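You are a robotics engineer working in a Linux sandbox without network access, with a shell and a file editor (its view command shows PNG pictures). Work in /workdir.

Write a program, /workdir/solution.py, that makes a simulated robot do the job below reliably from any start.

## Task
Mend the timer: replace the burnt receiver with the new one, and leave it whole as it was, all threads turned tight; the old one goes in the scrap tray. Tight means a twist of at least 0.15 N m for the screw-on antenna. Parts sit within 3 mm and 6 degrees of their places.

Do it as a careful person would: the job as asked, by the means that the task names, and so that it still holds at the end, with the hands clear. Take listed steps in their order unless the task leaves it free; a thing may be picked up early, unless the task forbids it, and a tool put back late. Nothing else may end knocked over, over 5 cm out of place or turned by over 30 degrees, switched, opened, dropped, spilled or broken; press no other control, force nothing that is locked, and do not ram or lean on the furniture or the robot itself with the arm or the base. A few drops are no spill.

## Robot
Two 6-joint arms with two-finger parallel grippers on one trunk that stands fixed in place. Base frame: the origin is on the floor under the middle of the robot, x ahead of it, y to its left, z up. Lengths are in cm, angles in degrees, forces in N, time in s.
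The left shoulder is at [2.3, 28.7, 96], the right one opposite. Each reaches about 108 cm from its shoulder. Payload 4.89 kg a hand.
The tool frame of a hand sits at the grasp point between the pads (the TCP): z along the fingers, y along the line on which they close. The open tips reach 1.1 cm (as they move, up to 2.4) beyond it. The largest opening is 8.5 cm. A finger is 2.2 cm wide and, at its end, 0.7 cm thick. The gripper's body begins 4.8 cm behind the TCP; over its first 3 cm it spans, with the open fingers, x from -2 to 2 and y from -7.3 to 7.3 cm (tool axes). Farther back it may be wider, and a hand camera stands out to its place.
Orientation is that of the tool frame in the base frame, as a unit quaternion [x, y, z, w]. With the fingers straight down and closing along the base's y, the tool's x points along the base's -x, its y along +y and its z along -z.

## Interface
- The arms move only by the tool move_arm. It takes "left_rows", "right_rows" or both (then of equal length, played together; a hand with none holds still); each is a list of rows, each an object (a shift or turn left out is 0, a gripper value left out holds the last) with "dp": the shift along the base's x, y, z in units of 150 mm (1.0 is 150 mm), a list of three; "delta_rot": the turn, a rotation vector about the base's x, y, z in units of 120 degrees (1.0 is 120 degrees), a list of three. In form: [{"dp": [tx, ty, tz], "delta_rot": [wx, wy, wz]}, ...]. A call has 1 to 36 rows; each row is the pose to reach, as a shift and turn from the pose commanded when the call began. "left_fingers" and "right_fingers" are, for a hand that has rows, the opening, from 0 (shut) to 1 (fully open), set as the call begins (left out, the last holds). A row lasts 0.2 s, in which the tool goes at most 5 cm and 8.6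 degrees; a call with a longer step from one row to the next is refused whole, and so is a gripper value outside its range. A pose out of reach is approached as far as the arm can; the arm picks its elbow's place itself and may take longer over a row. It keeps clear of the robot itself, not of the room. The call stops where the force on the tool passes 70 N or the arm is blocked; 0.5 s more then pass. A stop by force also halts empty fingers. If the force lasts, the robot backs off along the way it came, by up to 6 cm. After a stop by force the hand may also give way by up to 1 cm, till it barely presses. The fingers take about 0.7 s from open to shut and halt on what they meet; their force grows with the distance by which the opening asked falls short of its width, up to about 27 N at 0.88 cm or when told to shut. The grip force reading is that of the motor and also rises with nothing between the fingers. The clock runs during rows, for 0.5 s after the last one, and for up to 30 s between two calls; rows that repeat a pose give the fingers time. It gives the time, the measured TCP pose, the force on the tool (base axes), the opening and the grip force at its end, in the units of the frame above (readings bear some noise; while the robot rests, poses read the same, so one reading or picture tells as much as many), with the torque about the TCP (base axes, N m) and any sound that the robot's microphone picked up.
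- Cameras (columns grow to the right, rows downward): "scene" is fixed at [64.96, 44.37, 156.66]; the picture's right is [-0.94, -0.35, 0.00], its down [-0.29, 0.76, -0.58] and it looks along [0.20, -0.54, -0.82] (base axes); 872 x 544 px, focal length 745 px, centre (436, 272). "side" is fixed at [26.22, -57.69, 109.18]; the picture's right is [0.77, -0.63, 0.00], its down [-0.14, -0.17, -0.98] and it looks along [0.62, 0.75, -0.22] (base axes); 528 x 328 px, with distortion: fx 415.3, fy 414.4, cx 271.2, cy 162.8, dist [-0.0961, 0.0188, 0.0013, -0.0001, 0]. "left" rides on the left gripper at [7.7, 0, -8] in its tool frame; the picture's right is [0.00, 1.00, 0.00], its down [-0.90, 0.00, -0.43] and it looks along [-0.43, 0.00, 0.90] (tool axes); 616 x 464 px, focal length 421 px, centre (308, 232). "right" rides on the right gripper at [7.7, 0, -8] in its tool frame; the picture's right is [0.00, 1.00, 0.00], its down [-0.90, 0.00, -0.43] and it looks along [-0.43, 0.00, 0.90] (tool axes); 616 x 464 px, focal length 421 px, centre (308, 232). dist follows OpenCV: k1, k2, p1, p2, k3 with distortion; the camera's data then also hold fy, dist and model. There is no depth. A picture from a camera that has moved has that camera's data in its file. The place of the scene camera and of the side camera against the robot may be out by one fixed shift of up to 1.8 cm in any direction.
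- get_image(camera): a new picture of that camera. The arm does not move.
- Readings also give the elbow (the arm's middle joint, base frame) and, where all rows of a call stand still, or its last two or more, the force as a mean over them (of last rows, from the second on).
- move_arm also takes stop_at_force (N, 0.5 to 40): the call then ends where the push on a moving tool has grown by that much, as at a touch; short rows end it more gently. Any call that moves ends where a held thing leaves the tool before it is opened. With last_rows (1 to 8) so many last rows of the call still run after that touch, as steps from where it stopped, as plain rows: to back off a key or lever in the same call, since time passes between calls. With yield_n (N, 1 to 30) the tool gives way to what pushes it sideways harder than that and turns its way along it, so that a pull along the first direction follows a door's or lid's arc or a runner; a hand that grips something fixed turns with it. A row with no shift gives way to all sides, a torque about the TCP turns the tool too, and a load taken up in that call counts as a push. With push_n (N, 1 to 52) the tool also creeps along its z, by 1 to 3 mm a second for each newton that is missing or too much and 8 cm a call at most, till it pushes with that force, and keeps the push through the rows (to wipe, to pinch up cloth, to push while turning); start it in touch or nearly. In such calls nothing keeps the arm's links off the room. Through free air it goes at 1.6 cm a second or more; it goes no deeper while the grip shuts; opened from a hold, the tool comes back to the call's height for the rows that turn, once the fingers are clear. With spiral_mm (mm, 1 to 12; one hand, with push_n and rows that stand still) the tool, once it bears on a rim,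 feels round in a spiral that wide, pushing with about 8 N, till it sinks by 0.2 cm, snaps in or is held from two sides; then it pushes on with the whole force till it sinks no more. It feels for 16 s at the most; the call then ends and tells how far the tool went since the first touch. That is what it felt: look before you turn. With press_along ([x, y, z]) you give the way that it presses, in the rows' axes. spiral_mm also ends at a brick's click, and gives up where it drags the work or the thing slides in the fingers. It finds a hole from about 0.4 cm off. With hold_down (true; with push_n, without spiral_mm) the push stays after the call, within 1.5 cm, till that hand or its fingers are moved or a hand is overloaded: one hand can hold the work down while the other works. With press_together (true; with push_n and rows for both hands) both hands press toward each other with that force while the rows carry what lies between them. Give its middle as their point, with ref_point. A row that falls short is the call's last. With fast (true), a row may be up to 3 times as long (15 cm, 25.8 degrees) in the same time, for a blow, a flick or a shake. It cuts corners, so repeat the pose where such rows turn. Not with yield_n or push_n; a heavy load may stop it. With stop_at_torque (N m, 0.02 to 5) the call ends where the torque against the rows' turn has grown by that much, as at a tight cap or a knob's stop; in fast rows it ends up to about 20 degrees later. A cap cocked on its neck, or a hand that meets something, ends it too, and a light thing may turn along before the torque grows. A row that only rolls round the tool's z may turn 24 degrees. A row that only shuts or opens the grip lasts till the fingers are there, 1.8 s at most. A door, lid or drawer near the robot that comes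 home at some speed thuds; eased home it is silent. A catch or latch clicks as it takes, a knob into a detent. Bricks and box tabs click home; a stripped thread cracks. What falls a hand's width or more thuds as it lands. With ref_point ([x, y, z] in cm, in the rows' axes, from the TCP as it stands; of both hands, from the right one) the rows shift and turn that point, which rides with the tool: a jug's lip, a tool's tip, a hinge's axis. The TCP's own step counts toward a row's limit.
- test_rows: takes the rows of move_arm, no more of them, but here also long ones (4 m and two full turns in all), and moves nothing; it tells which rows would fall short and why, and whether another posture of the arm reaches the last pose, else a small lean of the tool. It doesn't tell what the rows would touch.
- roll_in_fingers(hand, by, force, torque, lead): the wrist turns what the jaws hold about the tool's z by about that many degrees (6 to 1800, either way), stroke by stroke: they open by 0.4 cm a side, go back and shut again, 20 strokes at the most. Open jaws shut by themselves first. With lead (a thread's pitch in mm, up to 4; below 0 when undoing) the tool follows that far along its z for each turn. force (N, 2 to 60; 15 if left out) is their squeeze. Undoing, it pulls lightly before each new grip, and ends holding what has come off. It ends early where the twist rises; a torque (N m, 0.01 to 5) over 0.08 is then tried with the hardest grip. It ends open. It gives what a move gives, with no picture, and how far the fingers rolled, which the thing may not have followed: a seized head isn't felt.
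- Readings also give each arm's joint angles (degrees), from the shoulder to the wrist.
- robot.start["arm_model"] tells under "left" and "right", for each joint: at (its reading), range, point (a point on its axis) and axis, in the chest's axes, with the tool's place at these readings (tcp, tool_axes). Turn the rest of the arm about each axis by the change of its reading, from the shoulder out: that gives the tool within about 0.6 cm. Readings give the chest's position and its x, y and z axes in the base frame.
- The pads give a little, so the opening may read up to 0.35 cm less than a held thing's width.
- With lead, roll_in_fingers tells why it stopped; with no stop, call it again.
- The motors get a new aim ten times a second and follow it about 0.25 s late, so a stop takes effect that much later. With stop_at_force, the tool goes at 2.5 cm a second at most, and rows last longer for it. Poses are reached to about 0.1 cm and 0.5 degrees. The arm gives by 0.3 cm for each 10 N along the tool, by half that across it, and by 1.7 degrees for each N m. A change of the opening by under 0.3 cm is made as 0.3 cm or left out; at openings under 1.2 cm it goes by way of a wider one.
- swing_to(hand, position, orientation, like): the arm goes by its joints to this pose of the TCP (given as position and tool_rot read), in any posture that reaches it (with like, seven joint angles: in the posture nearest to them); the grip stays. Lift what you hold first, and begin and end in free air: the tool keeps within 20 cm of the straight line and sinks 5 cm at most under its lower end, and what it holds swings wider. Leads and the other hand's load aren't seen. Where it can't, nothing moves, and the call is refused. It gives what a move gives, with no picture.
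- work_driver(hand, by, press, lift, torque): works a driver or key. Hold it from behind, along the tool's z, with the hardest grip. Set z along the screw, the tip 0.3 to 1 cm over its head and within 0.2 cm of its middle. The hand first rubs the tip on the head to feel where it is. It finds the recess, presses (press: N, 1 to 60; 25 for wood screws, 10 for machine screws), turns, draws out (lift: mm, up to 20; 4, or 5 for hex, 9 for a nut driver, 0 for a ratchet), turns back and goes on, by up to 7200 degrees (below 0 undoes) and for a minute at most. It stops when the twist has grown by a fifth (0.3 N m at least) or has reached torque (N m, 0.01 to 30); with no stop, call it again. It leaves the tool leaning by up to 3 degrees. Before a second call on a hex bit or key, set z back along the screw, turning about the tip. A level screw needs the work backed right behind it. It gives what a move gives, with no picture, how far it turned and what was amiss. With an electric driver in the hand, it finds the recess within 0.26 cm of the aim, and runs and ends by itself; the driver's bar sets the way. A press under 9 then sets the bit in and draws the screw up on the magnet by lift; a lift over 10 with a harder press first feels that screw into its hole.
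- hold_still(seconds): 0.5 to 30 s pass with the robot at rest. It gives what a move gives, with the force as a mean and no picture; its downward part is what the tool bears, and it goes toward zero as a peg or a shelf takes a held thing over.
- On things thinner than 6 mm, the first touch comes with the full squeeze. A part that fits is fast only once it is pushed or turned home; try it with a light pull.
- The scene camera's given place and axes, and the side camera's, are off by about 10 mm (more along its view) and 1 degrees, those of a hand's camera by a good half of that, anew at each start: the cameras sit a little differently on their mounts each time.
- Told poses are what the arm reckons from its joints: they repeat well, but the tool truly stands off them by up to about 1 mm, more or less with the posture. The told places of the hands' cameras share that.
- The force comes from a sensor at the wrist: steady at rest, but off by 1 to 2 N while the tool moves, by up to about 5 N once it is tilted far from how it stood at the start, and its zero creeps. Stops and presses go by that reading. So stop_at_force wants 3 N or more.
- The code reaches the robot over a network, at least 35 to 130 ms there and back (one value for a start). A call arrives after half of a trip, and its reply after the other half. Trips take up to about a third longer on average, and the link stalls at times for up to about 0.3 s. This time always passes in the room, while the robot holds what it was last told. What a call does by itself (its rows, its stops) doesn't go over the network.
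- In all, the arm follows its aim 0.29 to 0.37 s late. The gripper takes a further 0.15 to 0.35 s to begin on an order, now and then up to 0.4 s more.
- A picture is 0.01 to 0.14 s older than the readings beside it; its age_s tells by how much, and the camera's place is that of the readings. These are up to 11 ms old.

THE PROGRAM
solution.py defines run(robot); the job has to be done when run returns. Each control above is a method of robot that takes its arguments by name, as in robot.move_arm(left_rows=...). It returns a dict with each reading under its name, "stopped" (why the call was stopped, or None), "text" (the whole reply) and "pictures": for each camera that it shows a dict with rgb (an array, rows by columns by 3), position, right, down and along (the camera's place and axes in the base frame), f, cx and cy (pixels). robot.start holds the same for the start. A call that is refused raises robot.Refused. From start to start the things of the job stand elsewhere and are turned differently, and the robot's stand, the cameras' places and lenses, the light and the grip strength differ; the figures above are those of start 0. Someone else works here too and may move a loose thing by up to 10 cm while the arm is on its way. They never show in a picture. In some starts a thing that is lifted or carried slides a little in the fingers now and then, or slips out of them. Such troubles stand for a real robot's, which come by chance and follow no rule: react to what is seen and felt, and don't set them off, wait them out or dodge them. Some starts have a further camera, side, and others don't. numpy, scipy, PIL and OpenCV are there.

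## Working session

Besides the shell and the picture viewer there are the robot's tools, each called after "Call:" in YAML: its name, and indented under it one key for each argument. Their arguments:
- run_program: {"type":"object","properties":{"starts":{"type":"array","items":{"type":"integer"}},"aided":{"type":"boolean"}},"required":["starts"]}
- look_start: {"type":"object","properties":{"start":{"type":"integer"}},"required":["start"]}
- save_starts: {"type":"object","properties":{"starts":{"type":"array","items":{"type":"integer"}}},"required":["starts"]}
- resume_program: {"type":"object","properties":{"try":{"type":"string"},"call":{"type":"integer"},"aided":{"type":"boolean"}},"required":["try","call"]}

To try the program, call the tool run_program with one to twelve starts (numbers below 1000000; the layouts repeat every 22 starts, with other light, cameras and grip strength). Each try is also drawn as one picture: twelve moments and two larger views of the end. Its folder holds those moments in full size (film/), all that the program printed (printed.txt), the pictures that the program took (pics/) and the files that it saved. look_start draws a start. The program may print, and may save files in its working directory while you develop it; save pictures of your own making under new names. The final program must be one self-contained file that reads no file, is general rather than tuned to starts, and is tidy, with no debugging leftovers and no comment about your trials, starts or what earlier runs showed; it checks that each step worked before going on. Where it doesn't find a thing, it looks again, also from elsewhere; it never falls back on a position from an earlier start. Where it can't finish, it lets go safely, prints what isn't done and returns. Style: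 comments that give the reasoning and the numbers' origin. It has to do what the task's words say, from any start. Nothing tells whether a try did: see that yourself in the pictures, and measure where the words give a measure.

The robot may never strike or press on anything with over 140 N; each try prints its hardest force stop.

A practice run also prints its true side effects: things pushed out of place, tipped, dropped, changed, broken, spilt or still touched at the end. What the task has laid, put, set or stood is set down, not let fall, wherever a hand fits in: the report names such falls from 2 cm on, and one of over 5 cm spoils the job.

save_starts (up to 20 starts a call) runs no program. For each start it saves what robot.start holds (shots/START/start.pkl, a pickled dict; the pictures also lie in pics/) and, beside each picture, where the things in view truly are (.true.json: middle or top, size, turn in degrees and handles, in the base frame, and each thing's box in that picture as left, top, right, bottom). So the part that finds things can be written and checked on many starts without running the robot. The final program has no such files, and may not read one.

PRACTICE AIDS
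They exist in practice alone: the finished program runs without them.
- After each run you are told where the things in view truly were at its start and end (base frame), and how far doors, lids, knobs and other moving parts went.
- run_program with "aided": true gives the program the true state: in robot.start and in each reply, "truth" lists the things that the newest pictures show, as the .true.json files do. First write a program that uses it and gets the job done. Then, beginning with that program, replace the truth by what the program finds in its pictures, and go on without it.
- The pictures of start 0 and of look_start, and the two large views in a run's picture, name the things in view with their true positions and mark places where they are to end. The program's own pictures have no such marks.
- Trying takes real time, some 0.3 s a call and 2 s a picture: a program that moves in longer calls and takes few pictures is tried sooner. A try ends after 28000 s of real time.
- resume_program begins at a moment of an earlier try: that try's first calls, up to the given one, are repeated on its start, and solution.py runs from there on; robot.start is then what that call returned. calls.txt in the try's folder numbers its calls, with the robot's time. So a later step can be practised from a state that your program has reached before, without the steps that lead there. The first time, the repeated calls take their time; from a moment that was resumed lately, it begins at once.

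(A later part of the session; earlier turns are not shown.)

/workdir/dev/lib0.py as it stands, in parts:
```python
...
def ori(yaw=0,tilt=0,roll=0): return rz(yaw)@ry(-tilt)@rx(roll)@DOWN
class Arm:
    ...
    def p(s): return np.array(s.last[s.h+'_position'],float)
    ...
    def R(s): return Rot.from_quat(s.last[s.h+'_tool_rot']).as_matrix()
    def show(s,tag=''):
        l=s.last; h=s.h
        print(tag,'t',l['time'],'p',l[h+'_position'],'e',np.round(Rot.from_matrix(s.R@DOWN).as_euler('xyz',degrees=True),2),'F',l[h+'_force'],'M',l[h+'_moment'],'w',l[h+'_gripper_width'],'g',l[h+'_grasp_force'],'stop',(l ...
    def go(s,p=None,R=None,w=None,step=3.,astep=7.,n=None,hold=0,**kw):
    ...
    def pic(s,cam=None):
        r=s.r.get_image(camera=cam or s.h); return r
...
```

Call:
run_program:
  starts: [8]
  aided: true

```text
start 8: the program ran to its end; ended at 281 s after 32 calls; force stops 0; side effects: none; picture: runs/007_start8/film.png
truly, at the start (base frame, cm): timer cover middle [87.5, 0.0, 78.0], turned -90.0 degrees; receiver middle [93.3, 15.3, 76.7], turned -115.0 degrees; screw-on antenna middle [87.5, 0.0, 82.6], turned -90.0 degrees; scrap tray top [87.0, -19.0, 74.4], turned -90.0 degrees; scrap tray middle [87.0, -19.0, 75.2], turned -90.0 degrees
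truly, at the end (base frame, cm): timer cover middle [87.5, 0.0, 78.0], turned -90.0 degrees; receiver middle [93.3, 15.3, 76.7], turned -115.0 degrees; screw-on antenna middle [87.5, 0.0, 83.0], turned 103.0 degrees; scrap tray top [87.0, -19.0, 74.4], turned -90.0 degrees; card holder middle [93.3, 15.3, 74.7], turned -115.0 degrees; scrap tray middle [87.0, -19.0, 75.2], turned -90.0 degrees; lap timer leaflet middle [110.7, 4.3, 87.3], turned -89.0 degrees; knurled nut middle [77.0, 42.7, 74.6], turned -90.0 degrees
 M [-0.03, 0.17, 0.01] w 4.51 g 0.0 stop  {}
[18.8, 64.4, 0.0, 29.7, 102.2, 89.8, 18.7]
 t 8.3 p [87.49, 0.01, 83.15] e [-1.04 -3.32  0.26] F [0.5, -0.4, 0.2] M [0.04, 0.08, 0.03] w 4.51 g 0.0 stop  {}
[18.9, 71.0, 0.0, 23.6, 98.1, 90.1, 19.1]
2 t 9.6 p [87.52, 0.03, 83.25] e [-0.81 -1.95  0.36] F [0.5, 0.3, -0.6] M [-0.04, 0.09, 0.0] w 4.51 g 0.0 stop  {}
[18.8, 73.1, 0.0, 18.8, 93.9, 89.9, 19.1]
1.5 t 10.9 p [87.46, -0.05, 83.14] e [-0.69 -1.15 -0.22] F [-0.1, 0.1, -0.4] M [-0.01, 0.01, 0.0] w 4.51 g 0.0 stop  {}
[18.8, 74.2, 0.0, 16.5, 92.0, 89.8, 18.6]
1 t 12.2 p [87.54, 0.03, 83.26] e [-0.34 -0.92 -0.34] F [0.5, -0.4, 0.1] M [0.04, 0.07, 0.0] w 4.51 g 0.1 stop  {}
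[18.9, 75.5, 0.0, 13.6, 90.1, 90.0, 18.6]
0.5 t 13.6 p [87.47, -0.05, 83.16] e [ 0.11 -0.57  0.23] F [0.8, -0.5, 0.0] M [0.05, 0.13, 0.02] w 4.51 g 0.0 stop  {}
[19.0, 76.4, 0.0, 11.8, 88.7, 90.3, 19.2]
0 t 14.9 p [87.5, 0.08, 83.18] e [0.23 0.23 0.23] F [0.4, 0.4, -0.3] M [-0.06, 0.09, 0.03] w 4.51 g 0.0 stop  {}
[18.8, 78.8, 0.0, 6.6, 85.2, 90.1, 19.1]
 t 16.2 p [87.54, -0.06, 83.26] e [-0.57 -1.61 -0.34] F [0.3, 0.2, -0.3] M [-0.05, 0.07, -0.01] w 4.51 g 0.0 stop  {}
 t 88.6 p [87.48, -0.02, 83.5] e [ -0.55   0.38 130.82] F [0.2, 0.5, -0.6] M [-0.06, 0.04, 0.0] w 4.08 g 0.0 stop  {'fingers rolled': -850.0, 'strokes': 6}
[18.9, 76.1, 0.0, 11.9, 88.6, 90.3, 149.7]
{'name': 'screw-on antenna', 'centre': [87.5, 0.0, 82.8], 'size': [2.8, 2.8, 4.1], 'yaw': 49.0, 'tilt': 0, 'foot_top_z': [80.8, 84.9]}
 t 154.2 p [87.45, -0.01, 83.65] e [-0.13 -1.02 67.83] F [0.8, 0.8, 0.1] M [-0.14, 0.14, 0.01] w 4.08 g 0.0 stop  {'fingers rolled': -658.0, 'strokes': 5}
[19.1, 78.3, 0.0, 6.9, 85.4, 91.0, 87.0]
{'name': 'screw-on antenna', 'centre': [87.5, 0.0, 82.9], 'size': [2.8, 2.8, 4.1], 'yaw': -12.0, 'tilt': 0, 'foot_top_z': [80.9, 85.0]}
 t 217.6 p [87.46, 0.03, 83.78] e [  -0.25    0.69 -116.82] F [0.0, -0.1, -0.5] M [0.03, -0.01, 0.01] w 4.08 g 0.0 stop  {'fingers rolled': -242.0, 'strokes': 7}
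[19.0, 80.3, 0.0, 2.7, 82.8, 90.7, -97.8]
{'name': 'screw-on antenna', 'centre': [87.5, 0.0, 83.0], 'size': [2.8, 2.8, 4.1], 'yaw': -140.0, 'tilt': 0, 'foot_top_z': [80.9, 85.0]}
 t 280.6 p [87.46, -0.05, 83.84] e [  -0.23    0.28 -115.83] F [0.3, -0.2, -0.7] M [0.01, 0.07, 0.02] w 4.08 g 0.0 stop  {'fingers rolled': -300.0, 'strokes': 7}
[19.0, 80.0, 0.0, 3.1, 83.0, 90.3, -96.8]
{'name': 'screw-on antenna', 'centre': [87.5, 0.0, 83.0], 'size': [2.8, 2.8, 4.1], 'yaw': 103.0, 'tilt': 0, 'foot_top_z': [81.0, 85.1]}
```

```bash
cd /workdir; cut -c1-260 runs/007_start8/printed.txt
```

```text
 t 3.1 p [79.95, 5.01, 94.99] e [ 0.23  0.23 -0.11] F [0.4, -0.5, -0.3] M [0.06, 0.07, 0.01] w 8.51 g 0.0 stop  {}
90 0 left hand would fall short: row 1 (row 1: joint 3 at its end (1 is at the shoulder); short by 1.1 cm and 0.0 degrees; no clear posture reaches the last pose from here; it does with the tool turned by [0.0, -30.0, 0.0] degrees about the base axes)
90 1 left hand would fall short: row 1 (row 1: joint 3 at its end (1 is at the shoulder); short by 0.5 cm and 0.0 degrees; no clear posture reaches the last pose from here; it does with the tool turned by [-11.0, -11.0, 0.0] degrees about the base axes)
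90 2 every row is in reach
87 0 every row is in reach
87 1 every row is in reach
87 2 every row is in reach
85 0 every row is in reach
85 1 every row is in reach
85 2 every row is in reach
84 0 every row is in reach
84 1 every row is in reach
84 2 every row is in reach
83.2 0 every row is in reach
83.2 1 every row is in reach
83.2 2 every row is in reach
{'stopped': None, 'text': 'every row is in reach', 'every row is in reach': '', 'truth': [{'name': 'timer cover', 'centre': [87.5, 0.0, 78.0], 'size': [15.8, 5.6, 5.2], 'yaw': -90.0, 'tilt': 0, 'foot_top_z': [75.4, 80.6]}, {'name': 'receiver', 'centre': [93.3,
 t 6.3 p [87.54, -0.01, 89.05] e [-2.76 -7.57  0.07] F [0.9, -0.1, 0.7] M [-0.03, 0.17, 0.01] w 4.51 g 0.0 stop  {}
[18.8, 64.4, 0.0, 29.7, 102.2, 89.8, 18.7]
 t 8.3 p [87.49, 0.01, 83.15] e [-1.04 -3.32  0.26] F [0.5, -0.4, 0.2] M [0.04, 0.08, 0.03] w 4.51 g 0.0 stop  {}
[18.9, 71.0, 0.0, 23.6, 98.1, 90.1, 19.1]
2 t 9.6 p [87.52, 0.03, 83.25] e [-0.81 -1.95  0.36] F [0.5, 0.3, -0.6] M [-0.04, 0.09, 0.0] w 4.51 g 0.0 stop  {}
[18.8, 73.1, 0.0, 18.8, 93.9, 89.9, 19.1]
1.5 t 10.9 p [87.46, -0.05, 83.14] e [-0.69 -1.15 -0.22] F [-0.1, 0.1, -0.4] M [-0.01, 0.01, 0.0] w 4.51 g 0.0 stop  {}
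[18.8, 74.2, 0.0, 16.5, 92.0, 89.8, 18.6]
1 t 12.2 p [87.54, 0.03, 83.26] e [-0.34 -0.92 -0.34] F [0.5, -0.4, 0.1] M [0.04, 0.07, 0.0] w 4.51 g 0.1 stop  {}
[18.9, 75.5, 0.0, 13.6, 90.1, 90.0, 18.6]
0.5 t 13.6 p [87.47, -0.05, 83.16] e [ 0.11 -0.57  0.23] F [0.8, -0.5, 0.0] M [0.05, 0.13, 0.02] w 4.51 g 0.0 stop  {}
[19.0, 76.4, 0.0, 11.8, 88.7, 90.3, 19.2]
0 t 14.9 p [87.5, 0.08, 83.18] e [0.23 0.23 0.23] F [0.4, 0.4, -0.3] M [-0.06, 0.09, 0.03] w 4.51 g 0.0 stop  {}
[18.8, 78.8, 0.0, 6.6, 85.2, 90.1, 19.1]
 t 16.2 p [87.54, -0.06, 83.26] e [-0.57 -1.61 -0.34] F [0.3, 0.2, -0.3] M [-0.05, 0.07, -0.01] w 4.51 g 0.0 stop  {}
 t 88.6 p [87.48, -0.02, 83.5] e [ -0.55   0.38 130.82] F [0.2, 0.5, -0.6] M [-0.06, 0.04, 0.0] w 4.08 g 0.0 stop  {'fingers rolled': -850.0, 'strokes': 6}
[18.9, 76.1, 0.0, 11.9, 88.6, 90.3, 149.7]
{'name': 'screw-on antenna', 'centre': [87.5, 0.0, 82.8], 'size': [2.8, 2.8, 4.1], 'yaw': 49.0, 'tilt': 0, 'foot_top_z': [80.8, 84.9]}
 t 154.2 p [87.45, -0.01, 83.65] e [-0.13 -1.02 67.83] F [0.8, 0.8, 0.1] M [-0.14, 0.14, 0.01] w 4.08 g 0.0 stop  {'fingers rolled': -658.0, 'strokes': 5}
[19.1, 78.3, 0.0, 6.9, 85.4, 91.0, 87.0]
{'name': 'screw-on antenna', 'centre': [87.5, 0.0, 82.9], 'size': [2.8, 2.8, 4.1], 'yaw': -12.0, 'tilt': 0, 'foot_top_z': [80.9, 85.0]}
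 t 217.6 p [87.46, 0.03, 83.78] e [  -0.25    0.69 -116.82] F [0.0, -0.1, -0.5] M [0.03, -0.01, 0.01] w 4.08 g 0.0 stop  {'fingers rolled': -242.0, 'strokes': 7}
[19.0, 80.3, 0.0, 2.7, 82.8, 90.7, -97.8]
{'name': 'screw-on antenna', 'centre': [87.5, 0.0, 83.0], 'size': [2.8, 2.8, 4.1], 'yaw': -140.0, 'tilt': 0, 'foot_top_z': [80.9, 85.0]}
 t 280.6 p [87.46, -0.05, 83.84] e [  -0.23    0.28 -115.83] F [0.3, -0.2, -0.7] M [0.01, 0.07, 0.02] w 4.08 g 0.0 stop  {'fingers rolled': -300.0, 'strokes': 7}
[19.0, 80.0, 0.0, 3.1, 83.0, 90.3, -96.8]
{'name': 'screw-on antenna', 'centre': [87.5, 0.0, 83.0], 'size': [2.8, 2.8, 4.1], 'yaw': 103.0, 'tilt': 0, 'foot_top_z': [81.0, 85.1]}
```

```bash
cd /workdir; tail -3 runs/006_start0/calls.txt; cat > dev/e6.py <<'EOF'
import time
def T(r,n):
    print('   ',[(t['name'],t['centre'],t['yaw'],t['tilt']) for t in r['truth'] if n in t['name'] and 'centre' in t])
def spin(A,deg,step,dz=0,**kw):
    n=int(np.ceil(abs(deg)/step))
    rows=[{'dp':[0,0,dz*k/n/15],'delta_rot':[0,0,deg*k/n/120]} for k in range(1,n+1)]
    A.last=A.r.move_arm(left_rows=rows,**kw)
def run(robot):
    A=Arm(robot,'left'); t0=time.time()
    A.go([82.5,0,83.1],ori(-150),hold=1); A.go(w=0,hold=4); A.show('grip')
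    r=A.pic(); p=r['pictures']['left']; print(A.R.T@(p['position']-A.p))
    for k in range(8):
        spin(A,3,3); A.show('undo')
    spin(A,266,22,dz=0.07); A.show('undo'); r=A.pic(); T(r,'ante'); p=r['pictures']['left']; print(A.R.T@(p['position']-A.p))
    spin(A,-330,8 if 0 else 10,dz=-0.07,stop_at_torque=0.1); A.show('do'); r=A.pic(); T(r,'ante'); p=r['pictures']['left']; print(A.R.T@(p['position']-A.p))
    A.last=robot.move_arm(left_rows=[{}]*3,left_fingers=4/8.5); spin(A,120,22); A.last=robot.move_arm(left_rows=[{}]*3,left_fingers=0)
    for k in range(16):
        spin(A,-4,4); A.show('do')
    r=A.pic(); T(r,'ante'); print(time.time()-t0)
EOF
cat dev/lib0.py dev/e6.py > solution.py
```

```text
157 505.1 s get_image
158 540.7 s roll_in_fingers
159 540.8 s get_image
```

Call:
resume_program:
  try: "006_start0"
  call: 158
  aided: true

```text
start 0: the program ran to its end; ended at 585 s after 35 calls; force stops 0; side effects: timer aerial is still touched; picture: runs/008_start0/film.png
truly, at the start (base frame, cm): timer cover middle [82.5, 0.0, 78.0], turned -90.0 degrees; receiver middle [74.1, 18.4, 76.7], turned -75.0 degrees; screw-on antenna middle [82.5, 0.0, 82.6], turned -90.0 degrees; scrap tray top [82.0, -19.0, 74.4], turned -90.0 degrees; card holder middle [74.1, 18.4, 74.7], turned -75.0 degrees
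truly, at the end (base frame, cm): timer cover middle [82.5, 0.0, 78.0], turned -90.0 degrees; receiver middle [82.5, 5.8, 78.1], turned -90.0 degrees; receiver middle [82.5, 2.6, 78.1], turned -90.0 degrees; receiver middle [82.5, -2.6, 78.1], turned -90.0 degrees; receiver middle [82.5, -5.8, 78.1], turned -90.0 degrees; screw-on antenna middle [82.5, 0.0, 82.6], turned -122.0 degrees; burnt receiver middle [83.2, -19.9, 74.8], turned -73.0 degrees; scrap tray top [82.0, -19.0, 74.4], turned -90.0 degrees; scrap tray middle [82.0, -19.0, 75.2], turned -90.0 degrees; card holder middle [74.1, 18.4, 74.7], turned -75.0 degrees; lap timer leaflet middle [108.8, 6.0, 87.3], turned -97.0 degrees; knurled nut middle [72.0, 42.7, 74.6], turned -90.0 degrees
7, 0.9] M [-0.07, 0.1, -0.02] w 2.75 g 26.7 stop  {}
    [('screw-on antenna', [82.5, 0.0, 82.7], -178.0, 0)]
[ 7.74643613 -0.05222301 -8.04      ]
do t 564.7 p [82.49, -0.0, 83.06] e [-1.000e-01  6.000e-02 -1.131e+02] F [0.4, 1.2, 0.1] M [-0.14, 0.06, -0.07] w 2.75 g 26.8 stop stopped in row 27 (left hand): the torque grew by the amount asked; the commanded pose is  {}
    [('screw-on antenna', [82.5, 0.0, 82.6], -72.0, 0)]
[ 7.71377866  0.08166714 -8.04164468]
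do t 571.0 p [82.5, 0.03, 83.08] e [0.23 0.11 3.55] F [0.3, 1.2, 0.8] M [-0.06, 0.03, 0.07] w 2.72 g 26.8 stop  {}
do t 571.9 p [82.5, 0.03, 83.08] e [ 0.11  0.12 -0.46] F [0.6, 1.1, 0.0] M [-0.12, 0.08, 0.1] w 2.72 g 26.9 stop  {}
do t 572.8 p [82.5, 0.03, 83.08] e [ 0.11  0.12 -4.24] F [1.2, 0.9, 0.3] M [-0.08, 0.12, 0.1] w 2.72 g 26.5 stop  {}
do t 573.7 p [82.5, 0.03, 83.08] e [ 0.11  0.12 -8.14] F [-0.5, 0.4, 0.6] M [0.07, -0.02, 0.09] w 2.72 g 26.9 stop  {}
do t 574.6 p [82.5, 0.03, 83.08] e [  0.1    0.13 -12.4 ] F [-1.1, 2.8, 1.4] M [0.07, -0.11, 0.17] w 2.72 g 27.1 stop  {}
do t 575.5 p [82.51, 0.04, 83.07] e [ -0.02   0.11 -16.1 ] F [-2.2, 1.6, 1.3] M [0.24, -0.16, 0.13] w 2.72 g 26.7 stop  {}
do t 576.4 p [82.51, 0.04, 83.07] e [-2.000e-02  1.100e-01 -2.028e+01] F [1.7, -1.3, 0.3] M [-0.23, 0.31, 0.24] w 2.72 g 26.9 stop  {}
do t 577.3 p [82.5, 0.04, 83.06] e [-2.000e-02  1.100e-01 -2.413e+01] F [2.9, 1.7, 0.2] M [0.17, 0.11, 0.27] w 2.72 g 27.1 stop  {}
do t 578.2 p [82.51, 0.04, 83.07] e [ -0.03   0.11 -28.02] F [-1.2, -1.3, 0.7] M [0.0, -0.2, 0.26] w 2.72 g 26.9 stop  {}
do t 579.2 p [82.51, 0.04, 83.07] e [  0.     0.   -31.94] F [-1.6, -0.8, 0.6] M [-0.01, -0.23, 0.34] w 2.72 g 27.2 stop  {}
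do t 580.1 p [82.5, 0.04, 83.07] e [  0.     0.   -35.75] F [2.7, 1.9, 0.1] M [0.04, -0.07, 0.41] w 2.75 g 26.9 stop  {}
do t 581.0 p [82.48, 0.06, 83.08] e [  0.     0.   -39.88] F [1.8, 1.8, -0.4] M [-0.35, 0.34, 0.45] w 2.75 g 27.0 stop  {}
do t 582.0 p [82.49, 0.05, 83.08] e [  0.     0.   -43.54] F [1.7, 1.8, 0.6] M [-0.18, 0.16, 0.55] w 2.75 g 26.6 stop  {}
do t 582.9 p [82.49, 0.06, 83.08] e [  0.     0.   -47.54] F [1.5, 0.9, 0.2] M [-0.15, 0.08, 0.58] w 2.75 g 27.2 stop  {}
do t 583.8 p [82.51, 0.03, 83.08] e [  0.     0.   -51.59] F [0.1, 3.6, 0.3] M [-0.15, 0.05, 0.49] w 2.75 g 26.8 stop  {}
do t 584.7 p [82.51, 0.03, 83.07] e [  0.     0.   -55.69] F [0.8, 0.6, 0.3] M [-0.05, 0.1, 0.44] w 2.75 g 26.7 stop  {}
    [('screw-on antenna', [82.5, 0.0, 82.6], -122.0, 0)]
77.23282146453857
```

```bash
cd /workdir; cut -c1-200 runs/008_start0/printed.txt | head -20
```

```text
grip t 546.1 p [82.47, -0.01, 83.07] e [-2.2000e-01  6.0000e-02 -1.4973e+02] F [-0.6, 1.6, 1.3] M [-0.43, -0.26, 0.02] w 2.75 g 26.8 stop  {}
[ 7.76654622  0.02755901 -8.02205712]
undo t 547.1 p [82.47, -0.01, 83.07] e [-1.1000e-01  3.0000e-02 -1.4748e+02] F [-1.3, 1.3, 2.2] M [-0.11, 0.14, -0.26] w 2.75 g 26.6 stop  {}
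undo t 548.0 p [82.47, -0.01, 83.08] e [-1.1000e-01  4.0000e-02 -1.4425e+02] F [-1.7, 2.0, 1.4] M [-0.29, -0.13, -0.28] w 2.75 g 26.4 stop  {}
undo t 548.9 p [82.47, -0.01, 83.08] e [-1.1000e-01  4.0000e-02 -1.4146e+02] F [3.2, 0.4, 0.1] M [-0.09, 0.18, -0.21] w 2.75 g 26.5 stop  {}
undo t 549.8 p [82.47, -0.01, 83.08] e [-1.1000e-01  4.0000e-02 -1.3827e+02] F [1.8, 0.8, 0.9] M [-0.18, -0.13, -0.17] w 2.75 g 26.8 stop  {}
undo t 550.7 p [82.47, -0.02, 83.08] e [-1.1000e-01  4.0000e-02 -1.3544e+02] F [3.4, -0.5, 0.7] M [0.01, 0.14, -0.13] w 2.75 g 26.9 stop  {}
undo t 551.6 p [82.47, -0.02, 83.08] e [-1.0000e-01  5.0000e-02 -1.3235e+02] F [-0.1, -0.3, 0.5] M [-0.09, -0.07, -0.16] w 2.75 g 27.3 stop  {}
undo t 552.5 p [82.47, -0.02, 83.08] e [-1.0000e-01  5.0000e-02 -1.2933e+02] F [0.2, 2.2, 1.1] M [0.07, -0.01, -0.11] w 2.75 g 26.4 stop  {}
undo t 553.4 p [82.47, -0.02, 83.08] e [-1.0000e-01  5.0000e-02 -1.2625e+02] F [0.0, 0.0, 0.7] M [0.07, -0.01, -0.07] w 2.75 g 26.8 stop  {}
undo t 556.7 p [82.48, 0.05, 83.11] e [  0.     0.   140.38] F [-1.0, 3.7, 0.9] M [-0.07, 0.1, -0.02] w 2.75 g 26.7 stop  {}
    [('screw-on antenna', [82.5, 0.0, 82.7], -178.0, 0)]
[ 7.74643613 -0.05222301 -8.04      ]
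do t 564.7 p [82.49, -0.0, 83.06] e [-1.000e-01  6.000e-02 -1.131e+02] F [0.4, 1.2, 0.1] M [-0.14, 0.06, -0.07] w 2.75 g 26.8 stop stopped in row 27 (left hand): the torque grew by the amount asked; t
    [('screw-on antenna', [82.5, 0.0, 82.6], -72.0, 0)]
[ 7.71377866  0.08166714 -8.04164468]
do t 571.0 p [82.5, 0.03, 83.08] e [0.23 0.11 3.55] F [0.3, 1.2, 0.8] M [-0.06, 0.03, 0.07] w 2.72 g 26.8 stop  {}
do t 571.9 p [82.5, 0.03, 83.08] e [ 0.11  0.12 -0.46] F [0.6, 1.1, 0.0] M [-0.12, 0.08, 0.1] w 2.72 g 26.9 stop  {}
do t 572.8 p [82.5, 0.03, 83.08] e [ 0.11  0.12 -4.24] F [1.2, 0.9, 0.3] M [-0.08, 0.12, 0.1] w 2.72 g 26.5 stop  {}
do t 573.7 p [82.5, 0.03, 83.08] e [ 0.11  0.12 -8.14] F [-0.5, 0.4, 0.6] M [0.07, -0.02, 0.09] w 2.72 g 26.9 stop  {}
```

```bash
cd /workdir
cat > dev/core.py <<'EOF'
import numpy as np
import cv2
from scipy import ndimage
from scipy.optimize import least_squares
from scipy.spatial.transform import Rotation

UP = np.array([0.0, 0.0, 1.0])
DOWN = np.diag([-1.0, 1.0, -1.0])   # fingers down, camera on the robot's side


class Failed(Exception):
    """A step can't be finished; the text says why."""


def unit(v):
    return np.asarray(v, float) / np.linalg.norm(v)


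def turn(axis, degrees):
    return Rotation.from_rotvec(unit(axis) * degrees, degrees=True).as_matrix()


def rotvec(R):
    return Rotation.from_matrix(R).as_rotvec(degrees=True)


def heading(v):
    return np.degrees(np.arctan2(v[1], v[0]))


def wrap(angle, period=360.0):
    return (angle + period / 2) % period - period / 2


def tool(yaw, tilt=0.0, roll=0.0):
    """Fingers down; yaw is where the camera looks, tilt leans the wrist to the camera's side."""
    return turn(UP, yaw) @ turn([0, 1, 0], -tilt) @ turn([1, 0, 0], roll) @ DOWN


class Arm:
    """One arm: its reach, its straight moves and its fingers."""

    def __init__(self, robot, name, readings):
        self.robot, self.name, self.readings = robot, name, readings
        model = robot.start["arm_model"][name]
        chest, axes = np.array(robot.start["chest position"]), np.array(robot.start["chest axes"])
        pt = chest + np.array(model["point"]) @ axes
        across = np.array(model["axis"][1]) @ axes
        flat = lambda v: np.linalg.norm(v - across * (v @ across))
        tcp = chest + np.array(model["tcp"]) @ axes
        self.base = pt[0]
        self.upper, self.fore = flat(pt[3] - pt[1]), flat(pt[4] - pt[3])
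        self.hand = (tcp - pt[5]) @ (np.array(model["tool_axes"][2]) @ axes)
        wrist = tcp - self.hand * (np.array(model["tool_axes"][2]) @ axes)
        self.link = np.linalg.norm(wrist - pt[5])
        self.offset = (wrist - self.base) @ across
        self.aim_p, self.aim_R = self.p, self.R

    def read(self, key):
        return np.array(self.readings[f"{self.name}_{key}"], float)

    p = property(lambda self: self.read("position"))
    R = property(lambda self: Rotation.from_quat(self.read("tool_rot")).as_matrix())
    width = property(lambda self: float(self.read("gripper_width")))

    @property
    def force(self):
        return self.read("mean force" if f"{self.name}_mean force" in self.readings else "force")

    def _wrist(self, p, z):
        """Axis of the last joint but one, and the distance that upper arm and forearm must span."""
        w = p - self.hand * z - self.base
        pan = np.arctan2(w[1], w[0]) - np.arcsin(np.clip(self.offset / np.hypot(w[0], w[1]), -1, 1))
        across = np.array([-np.sin(pan), np.cos(pan), 0.0])
        axis = unit(np.cross(z, across))
        return axis, np.linalg.norm(w - self.link * axis - self.offset * across)

    def slack(self, p, R):
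        """By how many cm the arm could stretch farther at this pose."""
        return self.upper + self.fore - self._wrist(np.asarray(p, float), R[:, 2])[1]

    def twist(self, p, R):
        """The last joint's angle at this pose, counted anticlockwise as seen from the wrist."""
        axis = self._wrist(np.asarray(p, float), R[:, 2])[0]
        return np.degrees(np.arctan2(np.cross(axis, R[:, 0]) @ R[:, 2], -axis @ R[:, 0]))

    def twisted(self, p, z, twist):
        x = turn(-z, twist) @ -self._wrist(p, z)[0]
        return np.c_[x, np.cross(z, x), z]

    def _call(self, rows, **options):
        reply = self.robot.move_arm(**{f"{self.name}_rows": rows}, **options)
        self.readings.clear()
        self.readings.update(reply)
        LOG(self, rows, options, reply)
        return reply

    def play(self, poses, opening=None, **options):
        """Run through the poses, a row each. True if nothing stopped the arm on the way."""
        if opening is not None:
            options[f"{self.name}_fingers"] = float(np.clip(opening / 8.5, 0, 1))
        while poses:
            rows, last, spun = [], self.aim_R, 0.0
            for p, R in poses[:36]:
                # A row's turn is a rotation vector from the call's start: keep it short of 180 degrees.
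                spun += np.linalg.norm(rotvec(R @ last.T))
                if spun > 175:
                    break
                last = R
                rows.append({"dp": ((p - self.aim_p) / 15).tolist(),
                             "delta_rot": (rotvec(R @ self.aim_R.T) / 120).tolist()})
            reply = self._call(rows, **options)
            self.aim_p, self.aim_R = poses[len(rows) - 1]
            poses = poses[len(rows):]
            if reply["stopped"] or "push_n" in options:
                self.aim_p, self.aim_R = self.p, self.R
                return not reply["stopped"]
        return True

    def way(self, p0, R0, p1, R1, step):
        """Rows along a straight line, with the last joint turning evenly so that it never runs out."""
        t0, t1 = self.twist(p0, R0), self.twist(p1, R1)
        z0, z1 = R0[:, 2], R1[:, 2]
        lean = np.degrees(np.arccos(np.clip(z0 @ z1, -1, 1)))
        whole = rotvec(R1 @ R0.T)
        n = int(max(1, np.ceil(np.linalg.norm(p1 - p0) / step)))
        if np.linalg.norm(whole) < 60 and abs(t1 - t0) < 120:
            n = int(max(n, np.ceil(np.linalg.norm(whole) / 7.5)))
            return [(p0 + (p1 - p0) * s, Rotation.from_rotvec(whole * s, degrees=True).as_matrix() @ R0)
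                    for s in np.arange(1, n + 1) / n]
        n = int(max(n, np.ceil((abs(t1 - t0) + lean) / 7.5)))
        while True:
            poses = [(p0 + (p1 - p0) * s, self.twisted(p0 + (p1 - p0) * s, unit(z0 + (z1 - z0) * s), t0 + (t1 - t0) * s))
                     for s in np.arange(n + 1) / n]
            if max(np.linalg.norm(rotvec(b[1] @ a[1].T)) for a, b in zip(poses, poses[1:])) < 8.3:
                return poses[1:]
            n += 2

    def go(self, *stations, step=3.0, rest=0, **options):
        """Straight lines through stations (p, R); R None keeps the orientation."""
        poses, p0, R0 = [], self.aim_p, self.aim_R
        for p, R in stations:
            p, R = np.array(p, float), R0 if R is None else R
            poses += self.way(p0, R0, p, R, step)
            p0, R0 = p, R
        return self.play(poses + poses[-1:] * rest, **options)

    def shift(self, by, **options):
        return self.go((self.aim_p + by, None), **options)

    def fingers(self, opening):
        """A single still row lasts until the fingers have arrived."""
        self.play([(self.aim_p, self.aim_R)], opening=opening)
        return self.width
EOF
cat > dev/aided.py <<'EOF'
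import pickle
REC=[]
def LOG(A,rows,options,reply):
    e=rotvec(A.R@A.aim_R.T)
    o={k:round(v,2) for k,v in options.items() if not isinstance(v,list)}
    print(f"  {A.name[0]} t{reply['time']} n{len(rows)} {o} p{A.p.round(2)} F{A.force.round(1)} M{A.read('moment')} w{A.width} g{A.read('grasp_force')}", (reply['stopped'] or '')[:70], reply.get('heard',''))
def run(robot):
    try: job(robot)
    finally: pickle.dump(REC,open('rec.pkl','wb'))
def job(robot):
    rd=dict(robot.start); arms=[Arm(robot,n,rd) for n in('left','right')]; Lf,Rt=arms
    known={}
    def note(r):
        for t in r.get('truth',[]):
            if 'centre' not in t: continue
            n=t['name']
            if n=='receiver' and 'T' in known:
                d=turn(UP,-known['psi'])@(np.array(t['centre'])-known['T'])
                if abs(d[0])<.2 and abs(d[2]-4.1)<.1 and min(abs(d[1]-s) for s in(-5.8,-2.6,2.6,5.8))<.2 and abs(d[1]-known.get('slot',99))>1: continue
            known[n]=t
    def pic(A,tag,cam=None):
        r=robot.get_image(camera=cam or A.name); note(r); p=dict(r['pictures'][cam or A.name]); p['rgb']=cv2.imencode('.png',p['rgb'])[1]
        REC.append(dict(tag=tag,hand=A.name,cam=cam or A.name,pic=p,p=A.p,R=A.R,w=A.width,truth=r['truth'],time=rd['time']))
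        print('pic',len(REC)-1,tag,'aim err',(A.p-A.aim_p).round(2),rotvec(A.R@A.aim_R.T).round(2))
    def where(n):
        t=known[n]; print('   ',n,t['centre'],t['yaw'],t['tilt']); return np.array(t['centre']),t['yaw']+90
    def inhand(A,n):
        t=known[n]; print('INHAND',n,(A.R.T@(t['centre']-A.p)).round(2),t['yaw'],t['tilt'],A.width)
        if A.width<.3 or np.linalg.norm(t['centre']-A.p)>4.5:
            print('DROPPED',t); A.fingers(8.5); A.go((A.aim_p-F*6+UP*8,None)); pic(A,'dropped'); pic(A,'dropped','scene'); print(known[n]); raise Failed(n)
    note(robot.start)
    T,psi=where('timer cover'); T[2]=74; known['T']=T; known['psi']=psi
    F=turn(UP,psi)[:,0]; L=turn(UP,psi)[:,1]
    homes={A.name:(np.array([52,s*34,106.]),tool(0)) for A,s in zip(arms,(1,-1))}
    cur=[None]
    def use(A):
        B=Rt if A is Lf else Lf
        if np.linalg.norm(B.aim_p-homes[B.name][0])>1:
            B.go((np.r_[B.aim_p[:2]-F[:2]*4,max(B.aim_p[2],92)],None),homes[B.name],step=4)
        return A
    def look(A,target,yaw,tilt,dist,tag,w=None):
        R=tool(yaw,tilt); along=R@np.array([-.43,0,.903]); cam=target-along*dist; p=cam-R@np.array([7.7,0,-8])
        if A.slack(p,R)<.5: print('skip',tag); return
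        A.go((p,R),rest=1,step=4,opening=w); pic(A,tag)
    def best(cands):
        c=sorted(cands,key=lambda c:c[0]); return c[0][1:]
    def pen(A,poses): 
        s=min(A.slack(p,R) for p,R in poses); return 0 if s>3 else (3-s)*8 if s>.5 else 200-s*50
    for A,s in zip(arms,(1,-1)):
        if np.linalg.norm((T-A.base)[:2])>100: continue
        use(A)
        look(A,T-F*4+L*s*13,psi,0,42,'survey',8.5)
        top=T+UP*6.6
        look(A,top,psi-s*65,12,22,'calib'); look(A,top,psi,32,21,'calib'); look(A,top,psi+s*45,5,24,'calib'); look(A,top,psi,3,23,'calib')
    if 'card holder' not in known: known['card holder']=dict(known['receiver'])
    obst=[(np.array(known[n]['centre']),r) for n,r in(('scrap tray',6.3),('card holder',4))]+[(T+L*k,3.5) for k in(-8,-4,0,4,8)]
    def spot(A,half,clear,obst):
        c=[]
        for f in np.arange(-15,3):
            for l in np.arange(-24,25):
                q=T+F*f+L*l
                d=min(np.linalg.norm((q+L*k-o)[:2])-r for o,r in obst for k in(-half,0,half))
                c.append((max(0,clear-d)*10+np.hypot(f,l)*.3+pen(A,[(q+UP*13,tool(psi))]),q))
        return best(c)[0]
    # antenna off
    A=use(min(arms,key=lambda A:-A.slack(T+UP*9,tool(psi))))
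    def spin(A,deg,step,dz=0,extra=0,**kw):
        n=int(np.ceil(abs(deg)/step)); p,R=A.aim_p,A.aim_R
        rows=[{'dp':[0,0,dz*k/n/15],'delta_rot':[0,0,deg*k/n/120]} for k in range(1,n+1)]
        if extra: rows+=[{'dp':[0,0,(dz+extra)/15],'delta_rot':[0,0,deg/120]}]*3
        r=A._call(rows,**kw)
        A.aim_p,A.aim_R=(A.p,A.R) if r['stopped'] else (p+UP*(dz+extra),turn(UP,deg)@R)
        return not r['stopped']
    G=T+UP*9.1
    def hover(A,p,yaw):
        for t in range(0,30,2):
            R=tool(heading(p-A.base),t)@turn(UP,heading(p-A.base)-yaw)
            if A.slack(p,R)>.6: break
        return p,R
    A.go(hover(A,G+UP*5,psi),opening=4.6,rest=1); pic(A,'ant_above')
    A.go((G,tool(psi)),step=1,rest=1); pic(A,'ant_at')
    spin(A,-150-A.twist(G,A.aim_R),22)
    for k in range(12):
        A.fingers(0); spin(A,300,22,.08,.2)
        if A.force[2]>-2.5: break
        A.fingers(4.2); spin(A,-300,22,-.28)
    print('strokes',k+1); pic(A,'ant_off'); inhand(A,'screw-on antenna')
    y=heading(-A.aim_R[:,0]); A.go(hover(A,G+UP*2.5,y),step=.7); spin2=hover(A,G+UP*3,psi); A.go(spin2,rest=1); pic(A,'ant_lift'); inhand(A,'screw-on antenna')
    pc=spot(A,5.5,6.5,obst); obst+=[(pc+L*k,3) for k in(-5.5,0,5.5)]; pa=spot(A,0,7,obst)
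    A.go((pa+UP*12,tool(psi)),(pa+UP*4,None),rest=1); pic(A,'ant_carry'); inhand(A,'screw-on antenna')
    A.go((pa+UP*1.5,None),step=.4,stop_at_force=3); A.fingers(5); A.shift(UP*10,rest=1); pic(A,'ant_parked'); where('screw-on antenna')
    # cover off
    def covergrip(a,b,ya):
        c=[]
        for A in arms:
            for s in(90,-90):
                for t in(0,10,-10,20,-20,30):
                    R=tool(ya+s,t); R2=tool(psi+s,t)
                    c.append((abs(t)*.5+pen(A,[(a+UP*13,R),(b+UP*13,R2),(b+UP*5,R2)])+abs(A.twist(a,R))*.02,A,s,t))
        return best(c)
    A,s,t=covergrip(pc,T,psi); use(A); print('cover',A.name,s,t); R=tool(psi+s,t)
    A.go((T+UP*13,R),opening=8.5,rest=1); pic(A,'cov_above'); A.go((T+UP*5.5,R),step=1.5,rest=1); pic(A,'cov_at'); A.fingers(0); pic(A,'cov_grip'); inhand(A,'timer cover')
    A.go((T+UP*12.8,R),step=1.2,rest=1); pic(A,'cov_lift'); inhand(A,'timer cover')
    A.go((pc+UP*12.8,R),(pc+UP*5.5,R),step=2,rest=1); pic(A,'cov_carry'); inhand(A,'timer cover')
    A.go((pc+UP*3,R),step=.4,stop_at_force=3); A.fingers(8.5); A.shift(UP*9,rest=1); pic(A,'cov_parked'); where('timer cover')
    look(A,T+UP*4,psi,15,19,'open'); b,_=where('burnt receiver'); known['slot']=(b-T)@L; S=T+L*known['slot']
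    def cardgrip(a,ya,b,free):
        c=[]
        for A in arms:
            for t in(10,15,20,25,30,35):
                yb=heading(b-A.base) if free else psi
                c.append((abs(t-15)*.5+pen(A,[(a+UP*13,tool(ya,t)),(b+UP*13,tool(yb,t+(10 if free else 0)))]),A,t))
        return best(c)
    tr,_=where('scrap tray'); tr[2]=74
    A,t=cardgrip(S,psi,tr,True); use(A); print('burnt',A.name,t); R=tool(psi,t); off=lambda R:UP*5.0-R[:,2]*1.65
    A.go((S+off(R)+UP*7,R),opening=1.8,rest=1); pic(A,'slot_far');A.go((S+off(R)+UP*3.6,R),rest=1); pic(A,'slot_near')
    A.go((S+off(R),R),step=.8,stop_at_force=5,rest=1); pic(A,'burnt_at'); A.fingers(0); pic(A,'burnt_grip'); inhand(A,'burnt receiver')
    A.shift(UP*1.5,step=.25); A.shift(UP*5,step=1.5,rest=1); pic(A,'burnt_lift'); inhand(A,'burnt receiver')
    for tt in range(t,50,5):
        R=tool(heading(tr-A.base),tt)
        if A.slack(tr+UP*13,R)>1: break
    A.go((tr+UP*13,R),rest=1); pic(A,'tray_above'); inhand(A,'burnt receiver'); tr2,_=where('scrap tray'); tr2[2]=74
    if np.linalg.norm(tr2-tr)>.5: print('MOVED tray'); tr=tr2; A.go((tr+UP*13,R))
    A.go((tr+UP*6.5,R)); A.go((tr+UP*3,R),step=.4,stop_at_force=3); A.fingers(3); A.shift(UP*8,rest=1); pic(A,'tray_done'); where('burnt receiver')
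    h,yh=where('receiver'); h[2]=74; yh=psi+wrap(yh-psi,180)
    A,t=cardgrip(h,yh,S,False); use(A); print('new',A.name,t)
    for k in range(3):
        R=tool(yh,t); off=lambda R:UP*3.6-R[:,2]*1.65
        A.go((np.r_[A.aim_p[:2],max(A.aim_p[2],87)],None),(h+UP*13,R),opening=1.8,rest=1); pic(A,'holder_far')
        h2,y2=where('receiver'); h2[2]=74
        if np.linalg.norm(h2-h)>.15: print('MOVED card'); h,yh=h2,psi+wrap(y2-psi,180); continue
        A.go((h+off(R)+UP*3.6,R),rest=1); pic(A,'holder_near')
        h2,y2=where('receiver'); h2[2]=74
        if np.linalg.norm(h2-h)>.15: print('MOVED card late'); h,yh=h2,psi+wrap(y2-psi,180); continue
        break
    A.go((h+off(R),R),step=.8,stop_at_force=5,rest=1); pic(A,'new_at'); A.fingers(0); pic(A,'new_grip'); inhand(A,'receiver')
    A.shift(UP*2,step=.6,rest=1); pic(A,'new_lift'); inhand(A,'receiver')
    R=tool(psi,t); A.go((np.r_[A.aim_p[:2],86.8],None),(S+off(R)+UP*7.6,R),step=2.5,rest=1); pic(A,'new_carry'); inhand(A,'receiver')
    A.go((S+off(R)+UP*2.7,R),step=1.5,rest=1); pic(A,'new_over'); inhand(A,'receiver')
    d=S-known['receiver']['centre']; d[2]=0
    if np.linalg.norm(d)>.15: print('correct',d); A.shift(d)
    A.shift(-UP*2.4,step=.3,stop_at_force=16); pic(A,'new_in'); where('receiver'); A.fingers(1.8); A.shift(UP*7,step=1.5,rest=1); pic(A,'new_done'); where('receiver')
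    pc,yc=where('timer cover'); pc[2]=74; yc=psi+wrap(yc-psi,180)
    A,s,t=covergrip(pc,T,yc); use(A)
    for k in range(3):
        R=tool(yc+s,t); A.go((np.r_[A.aim_p[:2],max(A.aim_p[2],87)],None),(pc+UP*12,R),opening=8.5,rest=1); pic(A,'cov2_above')
        p2,y2=where('timer cover'); p2[2]=74
        if np.linalg.norm(p2-pc)<.15: break
        print('MOVED cover'); pc,yc=p2,psi+wrap(y2-psi,180)
    A.go((pc+UP*4.1,R),step=1.5,rest=1); A.fingers(0); pic(A,'cov2_grip'); inhand(A,'timer cover')
    A.go((pc+UP*12.8,R),(T+UP*12.8,tool(psi+s,t)),step=2,rest=1); pic(A,'cov2_carry'); inhand(A,'timer cover')
    d=T-known['timer cover']['centre']; d[2]=0; A.shift(d-UP*5.5,step=1,stop_at_force=6,rest=1); pic(A,'cov2_low'); inhand(A,'timer cover')
    A.shift(-UP*3,step=.4,stop_at_force=8); pic(A,'cov2_down'); where('timer cover'); A.fingers(8.5); A.shift(UP*7.5,rest=1); pic(A,'cov2_done'); where('timer cover')
    A=use(min(arms,key=lambda A:-A.slack(T+UP*9,tool(psi))))
    for k in range(3):
        pa,_=where('screw-on antenna'); pa[2]=74
        A.go((np.r_[A.aim_p[:2],max(A.aim_p[2],87)],None),(pa+UP*12,tool(psi)),(pa+UP*7.5,None),opening=4.6,rest=1); pic(A,'ant2_above')
        p2,_=where('screw-on antenna'); p2[2]=74
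        if np.linalg.norm(p2-pa)<.15: break
        print('MOVED antenna')
    A.go((pa+UP*2.5,None),step=1.5,rest=1); pic(A,'ant2_at'); A.fingers(0); pic(A,'ant2_grip'); inhand(A,'screw-on antenna')
    A.go((pa+UP*12,None),hover(A,G+UP*3,psi),step=2.5,rest=1); pic(A,'ant2_carry'); inhand(A,'screw-on antenna')
    A.go(hover(A,G+UP*1.5,psi),rest=1); pic(A,'ant2_over')
    A.go((G-UP*.2,tool(psi)),step=.3,stop_at_force=4); pic(A,'ant2_touch'); where('screw-on antenna')
    tot=0
    for k in range(12):
        y0=A.twist(A.p,A.R); ok=spin(A,-150-y0,15,-.08*(150+y0)/300,stop_at_torque=.12); tot+=y0-A.twist(A.p,A.R)
        if not ok: break
        A.fingers(4.2); spin(A,300,22,G[2]-A.aim_p[2]); A.aim_p=A.aim_p; A.fingers(0)
    print('turned',tot)
    if A.twist(A.p,A.R)<-110: A.fingers(4.2); spin(A,100,22); A.fingers(0)
    for k in range(12):
        spin(A,-4,4)
        if A.read('moment')[2]>.27: break
    A.fingers(4.6); A.go(hover(A,G+UP*5,heading(-A.aim_R[:,0])),step=1); look(A,T+UP*6.6,psi,32,21,'end',8.5); where('screw-on antenna'); where('timer cover'); print('DONE')
EOF
cat dev/core.py dev/aided.py > solution.py; python3 - <<'EOF'
import pickle,sys
sys.path.insert(0,'dev')
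from core import *
class R: pass
r=R(); r.start=pickle.load(open('shots/0/start.pkl','rb'))
for n in('left','right'):
    A=Arm(r,n,dict(r.start)); print(A.upper,A.fore,A.hand,A.link,A.offset,A.twist(A.p,A.R),A.slack(A.p,A.R),A.slack([87.5,0,83.1],tool(0)),np.allclose(A.twisted(A.p,A.R[:,2],A.twist(A.p,A.R)),A.R), A.twist(A.p,tool(50)))
EOF
```

```text
42.5010038742855 39.19940598365634 24.197648999905947 10.004342206995991 -13.397473496215655 15.582662378085676 22.943990962487426 0.22291296227945168 True 65.58266237808567
42.495736017078116 39.19845736902035 24.21228200009129 10.000602544433292 13.400041915749195 -8.722341994377894 22.354219050909492 0.19528689826474022 True 41.27765800562211
```

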